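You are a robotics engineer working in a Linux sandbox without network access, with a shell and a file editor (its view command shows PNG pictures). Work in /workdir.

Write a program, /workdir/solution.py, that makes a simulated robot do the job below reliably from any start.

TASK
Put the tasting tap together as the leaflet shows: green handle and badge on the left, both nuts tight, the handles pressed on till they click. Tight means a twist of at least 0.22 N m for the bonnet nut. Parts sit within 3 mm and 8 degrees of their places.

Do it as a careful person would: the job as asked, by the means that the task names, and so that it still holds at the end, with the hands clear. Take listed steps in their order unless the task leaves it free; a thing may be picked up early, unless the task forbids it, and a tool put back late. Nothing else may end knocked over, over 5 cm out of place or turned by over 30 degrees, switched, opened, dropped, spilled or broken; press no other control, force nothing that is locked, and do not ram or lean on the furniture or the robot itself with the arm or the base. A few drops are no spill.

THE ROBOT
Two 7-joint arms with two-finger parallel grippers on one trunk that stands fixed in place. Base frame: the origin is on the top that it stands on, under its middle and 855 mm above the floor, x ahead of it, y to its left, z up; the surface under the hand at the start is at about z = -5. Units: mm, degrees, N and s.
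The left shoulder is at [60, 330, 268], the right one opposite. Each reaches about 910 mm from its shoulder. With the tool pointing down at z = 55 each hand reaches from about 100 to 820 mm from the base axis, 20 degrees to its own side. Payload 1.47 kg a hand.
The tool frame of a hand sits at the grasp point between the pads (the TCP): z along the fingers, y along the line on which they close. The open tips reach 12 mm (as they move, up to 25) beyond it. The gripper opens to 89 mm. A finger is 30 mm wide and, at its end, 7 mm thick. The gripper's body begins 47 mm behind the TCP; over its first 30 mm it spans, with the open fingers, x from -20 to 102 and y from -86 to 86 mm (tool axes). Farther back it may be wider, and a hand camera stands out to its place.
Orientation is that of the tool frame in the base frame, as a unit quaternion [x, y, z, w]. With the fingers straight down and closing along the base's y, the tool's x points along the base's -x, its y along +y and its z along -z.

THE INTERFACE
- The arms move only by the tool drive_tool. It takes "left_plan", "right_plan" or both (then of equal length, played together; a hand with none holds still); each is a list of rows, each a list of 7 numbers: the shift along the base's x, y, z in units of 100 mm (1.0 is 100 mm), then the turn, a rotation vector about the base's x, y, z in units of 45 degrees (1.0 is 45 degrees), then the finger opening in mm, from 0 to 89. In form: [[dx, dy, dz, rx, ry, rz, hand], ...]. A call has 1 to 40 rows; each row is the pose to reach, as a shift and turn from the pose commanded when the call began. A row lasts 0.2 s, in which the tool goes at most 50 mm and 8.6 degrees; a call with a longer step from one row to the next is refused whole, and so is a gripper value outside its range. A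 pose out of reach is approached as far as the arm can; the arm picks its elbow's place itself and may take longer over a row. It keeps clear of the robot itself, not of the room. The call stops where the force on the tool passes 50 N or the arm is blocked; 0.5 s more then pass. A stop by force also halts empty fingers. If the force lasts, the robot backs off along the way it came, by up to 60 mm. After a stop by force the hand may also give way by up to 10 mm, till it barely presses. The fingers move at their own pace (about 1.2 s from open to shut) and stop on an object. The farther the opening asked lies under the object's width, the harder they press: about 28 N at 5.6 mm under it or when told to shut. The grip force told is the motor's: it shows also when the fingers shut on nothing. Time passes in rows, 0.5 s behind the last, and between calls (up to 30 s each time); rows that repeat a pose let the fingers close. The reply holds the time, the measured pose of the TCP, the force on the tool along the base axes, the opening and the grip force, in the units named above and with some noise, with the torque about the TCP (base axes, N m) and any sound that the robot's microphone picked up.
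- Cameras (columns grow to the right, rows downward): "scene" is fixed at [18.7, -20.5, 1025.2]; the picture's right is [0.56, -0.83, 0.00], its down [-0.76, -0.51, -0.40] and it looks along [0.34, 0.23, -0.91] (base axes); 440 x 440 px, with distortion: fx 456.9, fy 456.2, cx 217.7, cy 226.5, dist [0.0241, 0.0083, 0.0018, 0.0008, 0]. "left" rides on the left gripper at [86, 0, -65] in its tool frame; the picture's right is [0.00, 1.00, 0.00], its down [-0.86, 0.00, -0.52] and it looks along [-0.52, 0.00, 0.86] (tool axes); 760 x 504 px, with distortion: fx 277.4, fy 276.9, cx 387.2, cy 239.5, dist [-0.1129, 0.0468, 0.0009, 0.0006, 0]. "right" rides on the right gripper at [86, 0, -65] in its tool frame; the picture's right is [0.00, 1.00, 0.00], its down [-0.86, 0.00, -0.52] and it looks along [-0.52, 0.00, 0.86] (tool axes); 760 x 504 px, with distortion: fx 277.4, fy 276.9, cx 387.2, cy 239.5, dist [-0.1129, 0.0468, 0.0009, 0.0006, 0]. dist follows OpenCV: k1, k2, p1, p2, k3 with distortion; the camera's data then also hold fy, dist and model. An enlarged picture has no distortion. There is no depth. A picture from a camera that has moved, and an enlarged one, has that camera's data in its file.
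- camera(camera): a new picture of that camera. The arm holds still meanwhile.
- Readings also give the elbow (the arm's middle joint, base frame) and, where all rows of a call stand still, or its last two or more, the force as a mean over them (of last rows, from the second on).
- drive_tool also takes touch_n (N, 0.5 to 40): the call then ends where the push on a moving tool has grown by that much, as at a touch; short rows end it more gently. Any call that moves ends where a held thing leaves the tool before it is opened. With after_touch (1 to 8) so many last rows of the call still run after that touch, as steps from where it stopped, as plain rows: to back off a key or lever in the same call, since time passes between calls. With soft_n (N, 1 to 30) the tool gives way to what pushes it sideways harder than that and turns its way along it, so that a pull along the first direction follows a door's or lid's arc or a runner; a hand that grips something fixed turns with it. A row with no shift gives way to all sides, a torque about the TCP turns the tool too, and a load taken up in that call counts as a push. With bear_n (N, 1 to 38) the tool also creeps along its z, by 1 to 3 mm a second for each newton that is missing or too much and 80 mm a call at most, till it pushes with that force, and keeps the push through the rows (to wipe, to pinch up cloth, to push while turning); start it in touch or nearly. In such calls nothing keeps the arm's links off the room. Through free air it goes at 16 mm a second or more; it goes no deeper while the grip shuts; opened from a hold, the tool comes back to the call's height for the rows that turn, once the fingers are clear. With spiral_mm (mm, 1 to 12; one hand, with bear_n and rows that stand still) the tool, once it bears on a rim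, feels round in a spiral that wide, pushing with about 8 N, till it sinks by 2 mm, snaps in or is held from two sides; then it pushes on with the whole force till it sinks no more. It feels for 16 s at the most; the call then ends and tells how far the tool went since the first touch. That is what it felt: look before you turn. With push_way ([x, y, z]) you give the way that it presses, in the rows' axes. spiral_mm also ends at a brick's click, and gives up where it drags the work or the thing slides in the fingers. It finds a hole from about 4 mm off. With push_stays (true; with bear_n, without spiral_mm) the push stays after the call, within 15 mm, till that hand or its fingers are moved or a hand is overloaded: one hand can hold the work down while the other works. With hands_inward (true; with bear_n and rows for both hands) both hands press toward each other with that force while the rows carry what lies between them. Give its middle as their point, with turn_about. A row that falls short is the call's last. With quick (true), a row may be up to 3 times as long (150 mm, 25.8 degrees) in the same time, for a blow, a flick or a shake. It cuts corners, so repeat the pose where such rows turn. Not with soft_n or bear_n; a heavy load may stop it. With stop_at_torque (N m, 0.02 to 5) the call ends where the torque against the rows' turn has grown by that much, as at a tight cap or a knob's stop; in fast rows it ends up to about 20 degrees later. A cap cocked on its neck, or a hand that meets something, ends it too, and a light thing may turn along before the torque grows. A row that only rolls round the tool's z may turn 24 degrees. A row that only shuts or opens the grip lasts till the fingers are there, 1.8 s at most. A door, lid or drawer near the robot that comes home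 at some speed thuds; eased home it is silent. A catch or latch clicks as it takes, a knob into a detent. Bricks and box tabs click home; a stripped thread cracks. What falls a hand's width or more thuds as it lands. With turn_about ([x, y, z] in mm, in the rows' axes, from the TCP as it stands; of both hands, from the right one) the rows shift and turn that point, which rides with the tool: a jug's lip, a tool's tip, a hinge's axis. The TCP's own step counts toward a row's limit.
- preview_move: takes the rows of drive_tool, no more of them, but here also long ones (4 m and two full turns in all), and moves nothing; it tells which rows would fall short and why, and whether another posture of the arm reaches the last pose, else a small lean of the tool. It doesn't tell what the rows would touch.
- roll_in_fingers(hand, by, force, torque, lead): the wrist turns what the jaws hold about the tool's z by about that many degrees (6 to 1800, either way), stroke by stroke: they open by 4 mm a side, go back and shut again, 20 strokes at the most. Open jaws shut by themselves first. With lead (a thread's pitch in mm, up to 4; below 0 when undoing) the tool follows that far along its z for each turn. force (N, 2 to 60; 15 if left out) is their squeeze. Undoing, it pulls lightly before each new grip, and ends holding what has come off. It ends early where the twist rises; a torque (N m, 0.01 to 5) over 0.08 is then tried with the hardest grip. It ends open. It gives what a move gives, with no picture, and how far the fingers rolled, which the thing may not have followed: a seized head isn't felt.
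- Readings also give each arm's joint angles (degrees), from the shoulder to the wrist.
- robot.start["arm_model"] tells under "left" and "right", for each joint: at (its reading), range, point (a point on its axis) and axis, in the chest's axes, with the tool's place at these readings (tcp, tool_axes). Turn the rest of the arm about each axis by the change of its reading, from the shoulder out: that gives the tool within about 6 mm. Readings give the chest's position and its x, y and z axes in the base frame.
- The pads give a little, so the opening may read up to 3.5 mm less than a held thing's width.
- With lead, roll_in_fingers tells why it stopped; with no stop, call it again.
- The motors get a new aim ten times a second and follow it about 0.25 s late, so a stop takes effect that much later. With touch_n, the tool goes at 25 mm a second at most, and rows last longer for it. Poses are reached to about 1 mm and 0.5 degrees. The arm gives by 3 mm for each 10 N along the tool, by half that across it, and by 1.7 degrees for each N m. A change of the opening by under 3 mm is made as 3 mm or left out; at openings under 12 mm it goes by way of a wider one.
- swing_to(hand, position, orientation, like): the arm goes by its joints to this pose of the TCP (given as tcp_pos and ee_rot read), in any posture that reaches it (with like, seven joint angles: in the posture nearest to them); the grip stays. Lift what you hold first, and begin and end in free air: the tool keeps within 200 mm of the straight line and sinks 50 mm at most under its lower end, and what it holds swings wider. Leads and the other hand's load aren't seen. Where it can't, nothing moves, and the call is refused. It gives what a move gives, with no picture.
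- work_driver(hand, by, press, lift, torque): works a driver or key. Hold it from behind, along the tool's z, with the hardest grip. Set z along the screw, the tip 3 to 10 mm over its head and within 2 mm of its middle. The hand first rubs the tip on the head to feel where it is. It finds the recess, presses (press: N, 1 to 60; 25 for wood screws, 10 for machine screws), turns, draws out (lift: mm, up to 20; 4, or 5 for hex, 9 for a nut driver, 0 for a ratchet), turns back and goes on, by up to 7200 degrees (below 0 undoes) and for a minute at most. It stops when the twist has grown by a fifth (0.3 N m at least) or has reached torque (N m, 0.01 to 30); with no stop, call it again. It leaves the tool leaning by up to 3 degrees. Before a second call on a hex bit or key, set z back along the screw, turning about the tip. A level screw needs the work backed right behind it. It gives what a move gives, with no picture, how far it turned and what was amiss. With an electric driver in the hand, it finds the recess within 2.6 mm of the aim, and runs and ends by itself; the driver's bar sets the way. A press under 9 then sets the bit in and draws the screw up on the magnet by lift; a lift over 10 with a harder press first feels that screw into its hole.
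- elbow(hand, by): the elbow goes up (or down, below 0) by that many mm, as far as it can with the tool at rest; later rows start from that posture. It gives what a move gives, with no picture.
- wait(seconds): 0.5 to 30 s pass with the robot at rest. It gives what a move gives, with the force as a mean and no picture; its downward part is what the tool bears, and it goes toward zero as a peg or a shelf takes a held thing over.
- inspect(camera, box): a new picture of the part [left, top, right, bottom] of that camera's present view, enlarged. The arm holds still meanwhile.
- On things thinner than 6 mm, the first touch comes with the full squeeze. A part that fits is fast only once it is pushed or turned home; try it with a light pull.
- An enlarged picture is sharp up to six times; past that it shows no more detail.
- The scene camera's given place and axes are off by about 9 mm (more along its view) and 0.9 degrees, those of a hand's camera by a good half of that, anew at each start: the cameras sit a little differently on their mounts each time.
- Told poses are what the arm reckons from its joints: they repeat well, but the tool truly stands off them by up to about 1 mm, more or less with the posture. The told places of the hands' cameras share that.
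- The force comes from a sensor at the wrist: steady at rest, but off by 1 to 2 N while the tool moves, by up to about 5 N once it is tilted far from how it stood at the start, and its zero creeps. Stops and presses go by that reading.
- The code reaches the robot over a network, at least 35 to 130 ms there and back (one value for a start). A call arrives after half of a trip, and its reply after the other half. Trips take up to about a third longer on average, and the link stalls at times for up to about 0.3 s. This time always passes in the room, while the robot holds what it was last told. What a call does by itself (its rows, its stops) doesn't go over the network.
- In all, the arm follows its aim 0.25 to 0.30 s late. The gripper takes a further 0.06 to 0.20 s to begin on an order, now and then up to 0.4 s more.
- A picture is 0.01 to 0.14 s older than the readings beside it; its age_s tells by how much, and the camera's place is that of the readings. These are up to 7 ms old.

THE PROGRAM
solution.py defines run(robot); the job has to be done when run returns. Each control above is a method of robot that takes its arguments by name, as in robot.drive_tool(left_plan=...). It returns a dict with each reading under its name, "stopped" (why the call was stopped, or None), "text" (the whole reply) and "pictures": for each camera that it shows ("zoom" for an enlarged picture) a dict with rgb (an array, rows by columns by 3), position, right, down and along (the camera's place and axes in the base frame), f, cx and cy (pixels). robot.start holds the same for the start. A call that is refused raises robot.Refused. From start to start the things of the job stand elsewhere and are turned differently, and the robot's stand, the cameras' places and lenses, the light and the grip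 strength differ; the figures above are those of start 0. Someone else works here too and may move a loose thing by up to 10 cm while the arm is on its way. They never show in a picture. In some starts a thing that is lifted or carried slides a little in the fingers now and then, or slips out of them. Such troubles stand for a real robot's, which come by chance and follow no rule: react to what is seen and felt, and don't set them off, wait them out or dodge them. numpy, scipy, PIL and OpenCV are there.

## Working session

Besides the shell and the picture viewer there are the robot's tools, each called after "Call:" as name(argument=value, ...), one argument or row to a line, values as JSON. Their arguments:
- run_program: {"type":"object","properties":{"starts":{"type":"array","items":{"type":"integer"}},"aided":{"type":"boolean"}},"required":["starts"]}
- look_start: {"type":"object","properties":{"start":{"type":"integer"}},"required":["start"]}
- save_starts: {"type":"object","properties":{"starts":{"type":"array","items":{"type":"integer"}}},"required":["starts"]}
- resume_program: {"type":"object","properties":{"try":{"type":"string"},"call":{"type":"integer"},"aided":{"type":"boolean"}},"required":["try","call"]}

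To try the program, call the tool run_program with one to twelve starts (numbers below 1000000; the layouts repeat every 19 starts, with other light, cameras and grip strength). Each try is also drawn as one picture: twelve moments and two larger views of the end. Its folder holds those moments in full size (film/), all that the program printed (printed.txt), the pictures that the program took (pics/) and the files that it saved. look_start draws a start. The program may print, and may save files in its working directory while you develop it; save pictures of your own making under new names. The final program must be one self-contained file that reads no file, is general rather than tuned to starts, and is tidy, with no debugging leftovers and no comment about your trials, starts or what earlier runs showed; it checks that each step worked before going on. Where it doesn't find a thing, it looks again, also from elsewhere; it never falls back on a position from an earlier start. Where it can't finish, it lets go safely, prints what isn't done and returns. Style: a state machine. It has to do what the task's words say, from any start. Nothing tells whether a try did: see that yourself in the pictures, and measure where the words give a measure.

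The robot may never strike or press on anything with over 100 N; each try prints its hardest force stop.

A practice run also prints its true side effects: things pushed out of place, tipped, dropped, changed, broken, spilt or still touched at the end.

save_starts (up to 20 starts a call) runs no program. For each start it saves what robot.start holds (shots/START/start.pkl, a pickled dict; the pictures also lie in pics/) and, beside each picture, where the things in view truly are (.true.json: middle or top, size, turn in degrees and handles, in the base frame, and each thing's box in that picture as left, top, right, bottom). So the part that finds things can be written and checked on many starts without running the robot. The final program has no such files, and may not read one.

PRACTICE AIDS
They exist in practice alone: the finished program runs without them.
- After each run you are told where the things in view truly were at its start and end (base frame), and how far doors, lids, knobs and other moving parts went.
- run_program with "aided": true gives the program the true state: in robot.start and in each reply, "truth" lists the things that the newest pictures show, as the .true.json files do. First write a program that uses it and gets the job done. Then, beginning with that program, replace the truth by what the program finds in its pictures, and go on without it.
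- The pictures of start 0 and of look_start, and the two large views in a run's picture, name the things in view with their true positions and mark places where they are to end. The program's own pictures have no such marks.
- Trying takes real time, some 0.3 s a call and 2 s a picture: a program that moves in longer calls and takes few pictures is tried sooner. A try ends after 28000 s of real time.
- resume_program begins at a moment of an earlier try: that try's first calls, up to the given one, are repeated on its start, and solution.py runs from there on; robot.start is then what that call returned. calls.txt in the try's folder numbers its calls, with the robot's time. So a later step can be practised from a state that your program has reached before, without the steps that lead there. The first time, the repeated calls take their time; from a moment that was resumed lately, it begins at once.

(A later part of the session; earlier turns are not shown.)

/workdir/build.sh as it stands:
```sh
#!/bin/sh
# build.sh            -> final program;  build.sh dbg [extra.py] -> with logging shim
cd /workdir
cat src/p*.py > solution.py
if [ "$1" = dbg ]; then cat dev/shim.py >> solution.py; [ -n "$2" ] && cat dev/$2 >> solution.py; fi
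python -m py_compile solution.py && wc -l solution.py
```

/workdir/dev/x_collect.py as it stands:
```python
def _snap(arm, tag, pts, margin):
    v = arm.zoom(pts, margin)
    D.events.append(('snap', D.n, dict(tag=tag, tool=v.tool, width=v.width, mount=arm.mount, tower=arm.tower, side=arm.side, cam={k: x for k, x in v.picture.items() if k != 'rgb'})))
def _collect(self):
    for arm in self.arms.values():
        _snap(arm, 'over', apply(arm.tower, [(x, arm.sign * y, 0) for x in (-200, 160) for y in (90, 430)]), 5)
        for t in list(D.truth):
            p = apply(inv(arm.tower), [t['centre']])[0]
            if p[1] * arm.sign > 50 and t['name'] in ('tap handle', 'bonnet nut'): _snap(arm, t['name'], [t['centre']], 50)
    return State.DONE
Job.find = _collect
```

Call:
run_program(
  starts=[0,9,15],
  aided=true,
)

```text
start 0: the program crashed; ended at 0 s after 0 calls; force stops 0; side effects: none; picture: runs/016_start0/film.png
truly, at the start (base frame, mm): drip grid middle [430.0, 403.0, 19.0], turned -86.0 degrees; tap lever middle [326.0, 452.0, 41.0], turned -86.0 degrees; seal ring middle [242.0, 446.0, 19.0], turned -86.0 degrees; tap badge middle [460.0, -76.0, 36.0], turned -86.0 degrees; tap lever middle [332.0, 362.0, 41.0], turned -86.0 degrees; seal ring middle [247.0, 356.0, 19.0], turned -86.0 degrees; tap badge middle [455.0, 9.0, 36.0], turned -86.0 degrees; bonnet nut middle [301.0, -11.0, 14.0], turned -118.0 degrees; tap handle middle [360.0, -82.0, 46.0], turned -86.0 degrees; bonnet nut middle [287.0, -103.0, 14.0], turned -176.0 degrees; tap handle middle [355.0, 2.0, 46.0], turned -86.0 degrees; tap tower middle [354.0, 173.0, 106.0], turned -86.0 degrees; crown cap middle [510.0, -281.0, 268.0], turned -48.0 degrees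; right curtain middle [127.0, 763.0, 353.0], slid to 644.6 (shut 0.0, open 806.0); blue work board middle [349.0, 172.0, 12.0], turned -86.0 degrees; beer bottle middle [510.0, -281.0, 132.0], turned -48.0 degrees
truly, at the end (base frame, mm): drip grid middle [430.0, 403.0, 19.0], turned -86.0 degrees; tap lever middle [326.0, 452.0, 41.0], turned -86.0 degrees; seal ring middle [242.0, 446.0, 19.0], turned -86.0 degrees; tap badge middle [460.0, -76.0, 36.0], turned -86.0 degrees; tap lever middle [332.0, 362.0, 41.0], turned -86.0 degrees; seal ring middle [247.0, 356.0, 19.0], turned -86.0 degrees; tap badge middle [455.0, 9.0, 36.0], turned -86.0 degrees; bonnet nut middle [301.0, -11.0, 14.0], turned -118.0 degrees; tap handle middle [360.0, -82.0, 46.0], turned -86.0 degrees; bonnet nut middle [287.0, -103.0, 14.0], turned -176.0 degrees; tap handle middle [355.0, 2.0, 46.0], turned -86.0 degrees; tap tower middle [354.0, 173.0, 106.0], turned -86.0 degrees; crown cap middle [510.0, -281.0, 268.0], turned -48.0 degrees; right curtain middle [127.0, 763.0, 353.0], slid to 644.6 (shut 0.0, open 806.0); blue work board middle [349.0, 172.0, 12.0], turned -86.0 degrees; beer bottle middle [510.0, -281.0, 132.0], turned -48.0 degrees
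truly, parts that move: right curtain slides from 0 (shut) to 806 (open) mm: 644.6 at the start, 644.6 to 644.6 on the way, 644.6 at the end
Traceback (most recent call last):
  File "solution.py", line 1059, in run
    if s is not State.DONE: _wrap_state(s.name.lower())
                            ~~~~~~~~~~~^^^^^^^^^^^^^^^^
  File "solution.py", line 1044, in _wrap_state
    f = getattr(Job, name)
AttributeError: type object 'Job' has no attribute 'finish'

start 9: the program crashed; ended at 0 s after 0 calls; force stops 0; side effects: none; picture: runs/016_start9/film.png
truly, at the start (base frame, mm): drip grid middle [451.0, 237.0, 24.0], turned -97.0 degrees; tap lever middle [358.0, 304.0, 46.0], turned -97.0 degrees; seal ring middle [274.0, 315.0, 24.0], turned -97.0 degrees; tap badge middle [390.0, -239.0, 41.0], turned -97.0 degrees; tap lever middle [347.0, 215.0, 46.0], turned -97.0 degrees; seal ring middle [263.0, 226.0, 24.0], turned -97.0 degrees; tap badge middle [400.0, -155.0, 41.0], turned -97.0 degrees; bonnet nut middle [207.0, -130.0, 19.0], turned -97.0 degrees; tap handle middle [326.0, -246.0, 20.0], turned 8.0 degrees; bonnet nut middle [197.0, -279.0, 19.0], turned -110.0 degrees; tap handle middle [313.0, -116.0, 20.0], turned 18.0 degrees; tap tower middle [333.0, 25.0, 111.0], turned -97.0 degrees; crown cap middle [399.0, -450.0, 273.0], turned -59.0 degrees; crown cap middle [301.0, -446.0, 273.0], turned -83.0 degrees; tap leaflet middle [609.0, 176.0, 132.0], turned -97.0 degrees; blue work board middle [328.0, 26.0, 17.0], turned -97.0 degrees
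truly, at the end (base frame, mm): drip grid middle [451.0, 237.0, 24.0], turned -97.0 degrees; tap lever middle [358.0, 304.0, 46.0], turned -97.0 degrees; seal ring middle [274.0, 315.0, 24.0], turned -97.0 degrees; tap badge middle [390.0, -239.0, 41.0], turned -97.0 degrees; tap lever middle [347.0, 215.0, 46.0], turned -97.0 degrees; seal ring middle [263.0, 226.0, 24.0], turned -97.0 degrees; tap badge middle [400.0, -155.0, 41.0], turned -97.0 degrees; bonnet nut middle [207.0, -130.0, 19.0], turned -97.0 degrees; tap handle middle [326.0, -246.0, 20.0], turned 8.0 degrees; bonnet nut middle [197.0, -279.0, 19.0], turned -110.0 degrees; tap handle middle [313.0, -116.0, 20.0], turned 18.0 degrees; tap tower middle [333.0, 25.0, 111.0], turned -97.0 degrees; crown cap middle [399.0, -450.0, 273.0], turned -59.0 degrees; crown cap middle [301.0, -446.0, 273.0], turned -83.0 degrees; tap leaflet middle [609.0, 176.0, 132.0], turned -97.0 degrees; blue work board middle [328.0, 26.0, 17.0], turned -97.0 degrees
Traceback (most recent call last):
  File "solution.py", line 1059, in run
    if s is not State.DONE: _wrap_state(s.name.lower())
                            ~~~~~~~~~~~^^^^^^^^^^^^^^^^
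  File "solution.py", line 1044, in _wrap_state
    f = getattr(Job, name)
AttributeError: type object 'Job' has no attribute 'finish'

start 15: the program crashed; ended at 0 s after 0 calls; force stops 0; side effects: none; picture: runs/016_start15/film.png
truly, at the start (base frame, mm): drip grid middle [397.0, 325.0, 21.0], turned -85.0 degrees; tap lever middle [293.0, 370.0, 43.0], turned -85.0 degrees; seal ring middle [208.0, 362.0, 21.0], turned -85.0 degrees; tap badge middle [443.0, -153.0, 38.0], turned -85.0 degrees; tap lever middle [301.0, 281.0, 43.0], turned -85.0 degrees; seal ring middle [217.0, 273.0, 21.0], turned -85.0 degrees; tap badge middle [435.0, -68.0, 38.0], turned -85.0 degrees; bonnet nut middle [280.0, -64.0, 16.0], turned 151.0 degrees; tap handle middle [431.0, -312.0, 8.0], turned 102.0 degrees; bonnet nut middle [278.0, -226.0, 16.0], turned -69.0 degrees; tap handle middle [349.0, -64.0, 17.0], turned -74.0 degrees; tap tower middle [329.0, 93.0, 108.0], turned -85.0 degrees; crown cap middle [402.0, -373.0, 270.0], turned -71.0 degrees; crown cap middle [499.0, -356.0, 270.0], turned -47.0 degrees; blue work board middle [324.0, 92.0, 14.0], turned -85.0 degrees; beer bottle middle [402.0, -373.0, 134.0], turned -71.0 degrees
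truly, at the end (base frame, mm): drip grid middle [397.0, 325.0, 21.0], turned -85.0 degrees; tap lever middle [293.0, 370.0, 43.0], turned -85.0 degrees; seal ring middle [208.0, 362.0, 21.0], turned -85.0 degrees; tap badge middle [443.0, -153.0, 38.0], turned -85.0 degrees; tap lever middle [301.0, 281.0, 43.0], turned -85.0 degrees; seal ring middle [217.0, 273.0, 21.0], turned -85.0 degrees; tap badge middle [435.0, -68.0, 38.0], turned -85.0 degrees; bonnet nut middle [280.0, -64.0, 16.0], turned 151.0 degrees; tap handle middle [431.0, -312.0, 8.0], turned 102.0 degrees; bonnet nut middle [278.0, -226.0, 16.0], turned -69.0 degrees; tap handle middle [349.0, -64.0, 17.0], turned -74.0 degrees; tap tower middle [329.0, 93.0, 108.0], turned -85.0 degrees; crown cap middle [402.0, -373.0, 270.0], turned -71.0 degrees; crown cap middle [499.0, -356.0, 270.0], turned -47.0 degrees; blue work board middle [324.0, 92.0, 14.0], turned -85.0 degrees; beer bottle middle [402.0, -373.0, 134.0], turned -71.0 degrees
Traceback (most recent call last):
  File "solution.py", line 1059, in run
    if s is not State.DONE: _wrap_state(s.name.lower())
                            ~~~~~~~~~~~^^^^^^^^^^^^^^^^
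  File "solution.py", line 1044, in _wrap_state
    f = getattr(Job, name)
AttributeError: type object 'Job' has no attribute 'finish'
```

```bash
cd /workdir && sed -i 's/if s is not State.DONE: _wrap_state/if hasattr(Job, s.name.lower()): _wrap_state/' dev/shim.py && ./build.sh dbg x_collect.py
```

```text
1078 solution.py
```

Call:
run_program(
  starts=[9],
  aided=true,
)

```text
start 9: the program crashed; ended at 21 s after 8 calls; force stops 0; side effects: none; picture: runs/017_start9/film.png
truly, at the start (base frame, mm): drip grid middle [451.0, 237.0, 24.0], turned -97.0 degrees; tap lever middle [358.0, 304.0, 46.0], turned -97.0 degrees; seal ring middle [274.0, 315.0, 24.0], turned -97.0 degrees; tap badge middle [390.0, -239.0, 41.0], turned -97.0 degrees; tap lever middle [347.0, 215.0, 46.0], turned -97.0 degrees; seal ring middle [263.0, 226.0, 24.0], turned -97.0 degrees; tap badge middle [400.0, -155.0, 41.0], turned -97.0 degrees; bonnet nut middle [207.0, -130.0, 19.0], turned -97.0 degrees; tap handle middle [326.0, -246.0, 20.0], turned 8.0 degrees; bonnet nut middle [197.0, -279.0, 19.0], turned -110.0 degrees; tap handle middle [313.0, -116.0, 20.0], turned 18.0 degrees; tap tower middle [333.0, 25.0, 111.0], turned -97.0 degrees; crown cap middle [399.0, -450.0, 273.0], turned -59.0 degrees; crown cap middle [301.0, -446.0, 273.0], turned -83.0 degrees; tap leaflet middle [609.0, 176.0, 132.0], turned -97.0 degrees; blue work board middle [328.0, 26.0, 17.0], turned -97.0 degrees
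truly, at the end (base frame, mm): drip grid middle [451.0, 237.0, 24.0], turned -97.0 degrees; tap lever middle [358.0, 304.0, 46.0], turned -97.0 degrees; seal ring middle [274.0, 315.0, 24.0], turned -97.0 degrees; tap badge middle [390.0, -239.0, 41.0], turned -97.0 degrees; tap lever middle [347.0, 215.0, 46.0], turned -97.0 degrees; seal ring middle [263.0, 226.0, 24.0], turned -97.0 degrees; tap badge middle [400.0, -155.0, 41.0], turned -97.0 degrees; bonnet nut middle [207.0, -130.0, 19.0], turned -97.0 degrees; tap handle middle [326.0, -246.0, 20.0], turned 8.0 degrees; bonnet nut middle [197.0, -279.0, 19.0], turned -110.0 degrees; tap handle middle [313.0, -116.0, 20.0], turned 18.0 degrees; tap tower middle [333.0, 25.0, 111.0], turned -97.0 degrees; blue work board middle [328.0, 26.0, 17.0], turned -97.0 degrees; tap leaflet middle [609.0, 176.0, 132.0], turned -97.0 degrees; right curtain middle [222.0, 647.0, 359.0], slid to 644.6 (shut 0.0, open 806.0)
truly, parts that move: right curtain slides from 0 (shut) to 806 (open) mm: 644.6 at the start, 644.6 to 644.6 on the way, 644.6 at the end
Traceback (most recent call last):
  File "solution.py", line 1062, in run
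    try: D.job.run()
         ~~~~~~~~~^^
  File "solution.py", line 947, in run
    state = getattr(self, state.name.lower())()
  File "solution.py", line 1048, in g
    try: return f(self)
                ~^^^^^^
  File "solution.py", line 983, in calibrate
    self.planner(arm).go([[over @ turn(arm.sign * roll * share, pitch * share) @ turn(z=arm.sign * spin + more)
    ~~~~~~~~~~~~~~~~~~~~^^^^^^^^^^^^^^^^^^^^^^^^^^^^^^^^^^^^^^^^^^^^^^^^^^^^^^^^^^^^^^^^^^^^^^^^^^^^^^^^^^^^^^^
  File "solution.py", line 802, in go
    raise Trouble(f"the {self.arm.side} arm finds no way")
<run_path>.Trouble: the right arm finds no way
```

```bash
cd /workdir && cat $(ls -d runs/*_start9 | tail -1)/log.txt | cut -c1-200
```

```text
[0 0s] STATE survey drip grid
[1 2s]     drive l (-8.3,167.7,401.5 tilt 0.1@-83 x@-173) q [  48  -30  -14  114   -7   95 -145] F [ 0.  -0.1 -0.4] w 40.0   head pan, tilt: [-2.1, 61.3]
[2 4s]     drive r (62.5,-100.1,415.5 tilt 0.0@-128 x@-173) q [  43  -12   -5   98   -1   94 -142] F [-0.2  0.  -0.1] w 40.0   head pan, tilt: [-2.1, 61.3]
[3 9s]     swing r (20.3,-280.0,400.1 tilt 0.2@-176 x@-90) q [ 14 -38   0 121   0  97 112] F [ 0.   0.1 -0.1] w 40.0  dq 1 head pan, tilt: [-2.1, 61.3]
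[4 15s]     swing l (20.1,249.5,400.3 tilt 0.1@-42 x@90) q [  8 -26   2 113   1  94  93] F [-0.2  0.2 -0.4] w 40.0  dq 3 head pan, tilt: [-2.1, 61.3]
[6 15s] STATE calibrate drip grid
[7 21s]     swing r (-30.3,0.4,287.4 tilt 0.0@-137 x@175) q [  54   -8    2  116    0   73 -113] F [-0.1 -0.1  0. ] w 40.0  dq 2 head pan, tilt: [-2.1, 61.3]
[8 21s]   fit COLLARS (-33.0,-8.1,182.3 tilt 0.6@19 x@-1) moved [-3.  -8.1  6.3] e0.93 c0.99
[8 21s] TROUBLE calibrate drip grid Trouble('the right arm finds no way')
[8 21s] Traceback (most recent call last):
  File "solution.py", line 1062, in run
    try: D.job.run()
         ~~~~~~~~~^^
  File "solution.py", line 947, in run
    state = getattr(self, state.name.lower())()
  File "solution.py", line 1048, in g
    try: return f(self)
                ~^^^^^^
  File "solution.py", line 983, in calibrate
    self.planner(arm).go([[over @ turn(arm.sign * roll * share, pitch * share) @ turn(z=arm.sign * spin + more)
    ~~~~~~~~~~~~~~~~~~~~^^^^^^^^^^^^^^^^^^^^^^^^^^^^^^^^^^^^^^^^^^^^^^^^^^^^^^^^^^^^^^^^^^^^^^^^^^^^^^^^^^^^^^^
                           @ turn(x=180) @ shift(z=-95)] for more in (0, -15, 15) for share in (1, 0.8)], arm.opening)
                           ^^^^^^^^^^^^^^^^^^^^^^^^^^^^^^^^^^^^^^^^^^^^^^^^^^^^^^^^^^^^^^^^^^^^^^^^^^^^^^^^^^^^^^^^^^^
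  File "solution.py", line 802, in go
    raise Trouble(f"the {self.arm.side} arm finds no way")
<run_path>.Trouble: the right arm finds no way

[8 21s] left mount [0.0, 0.0, 0.0, 0.0, 0.0, 0.0] tower [332.0, 28.0, 4.0, 0.0, 0.0, -6.0]
[8 21s] right mount [0.33, -0.29, 1.65, 0.02, 0.13, 0.04] tower [328.9, 20.29, 8.67, -0.0, 0.0, -7.18]
[8 21s] END real 19 cpu 2
```

```bash
cd /workdir && grep -h -i -E "roll|stroke|snap|spiral|bear" runs/010_start13/printed.txt | cut -c1-420 | head -14; grep -n -E "bear_n|roll_in|spiral" runs/010_start13/solution.py | cut -c1-260
```

```text
{'stopped': None, 'time_s': 112.2, 'fingers rolled': 360.0, 'strokes': 3}
{'stopped': None, 'time_s': 141.6, 'fingers rolled': 360.0, 'strokes': 3}
{'stopped': None, 'time_s': 171.2, 'fingers rolled': 360.0, 'strokes': 3}
{'stopped': 'the twist at the wrist rose to the torque asked for', 'time_s': 184.5, 'fingers rolled': 1.0, 'strokes': 2}
bear 12 ["right joints allow a turn about the tool's z of: [30.0, -310.0]"]
bear 6 ["right joints allow a turn about the tool's z of: [260.0, -90.0]"]
bear 12 ["right joints allow a turn about the tool's z of: [260.0, -90.0]"]
bear 18 ["right joints allow a turn about the tool's z of: [260.0, -90.0]"]
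bear 25 ["right joints allow a turn about the tool's z of: [260.0, -90.0]", 'heard: snap']
{'stopped': None, 'time_s': 268.5, "right joints allow a turn about the tool's z of": [260.0, -90.0], 'heard': 'snap'}
bear 32 ["right joints allow a turn about the tool's z of: [260.0, -90.0]"]
bear 38 ["right joints allow a turn about the tool's z of: [260.0, -90.0]"]
87:        b.last=robot.drive_tool(**{h+'_plan':[[0,0,0,0,0,0,b.w[h]]]*rows},bear_n=n,**k); print('bear',n,[l for l in b.last['text'].split('\n') if not l.startswith(('left_','right_','chest','time'))])
91:        b.last=robot.roll_in_fingers(hand=h,by=360,force=15,torque=0.3,lead=2); say(); t(h,'bonnet nut')
```

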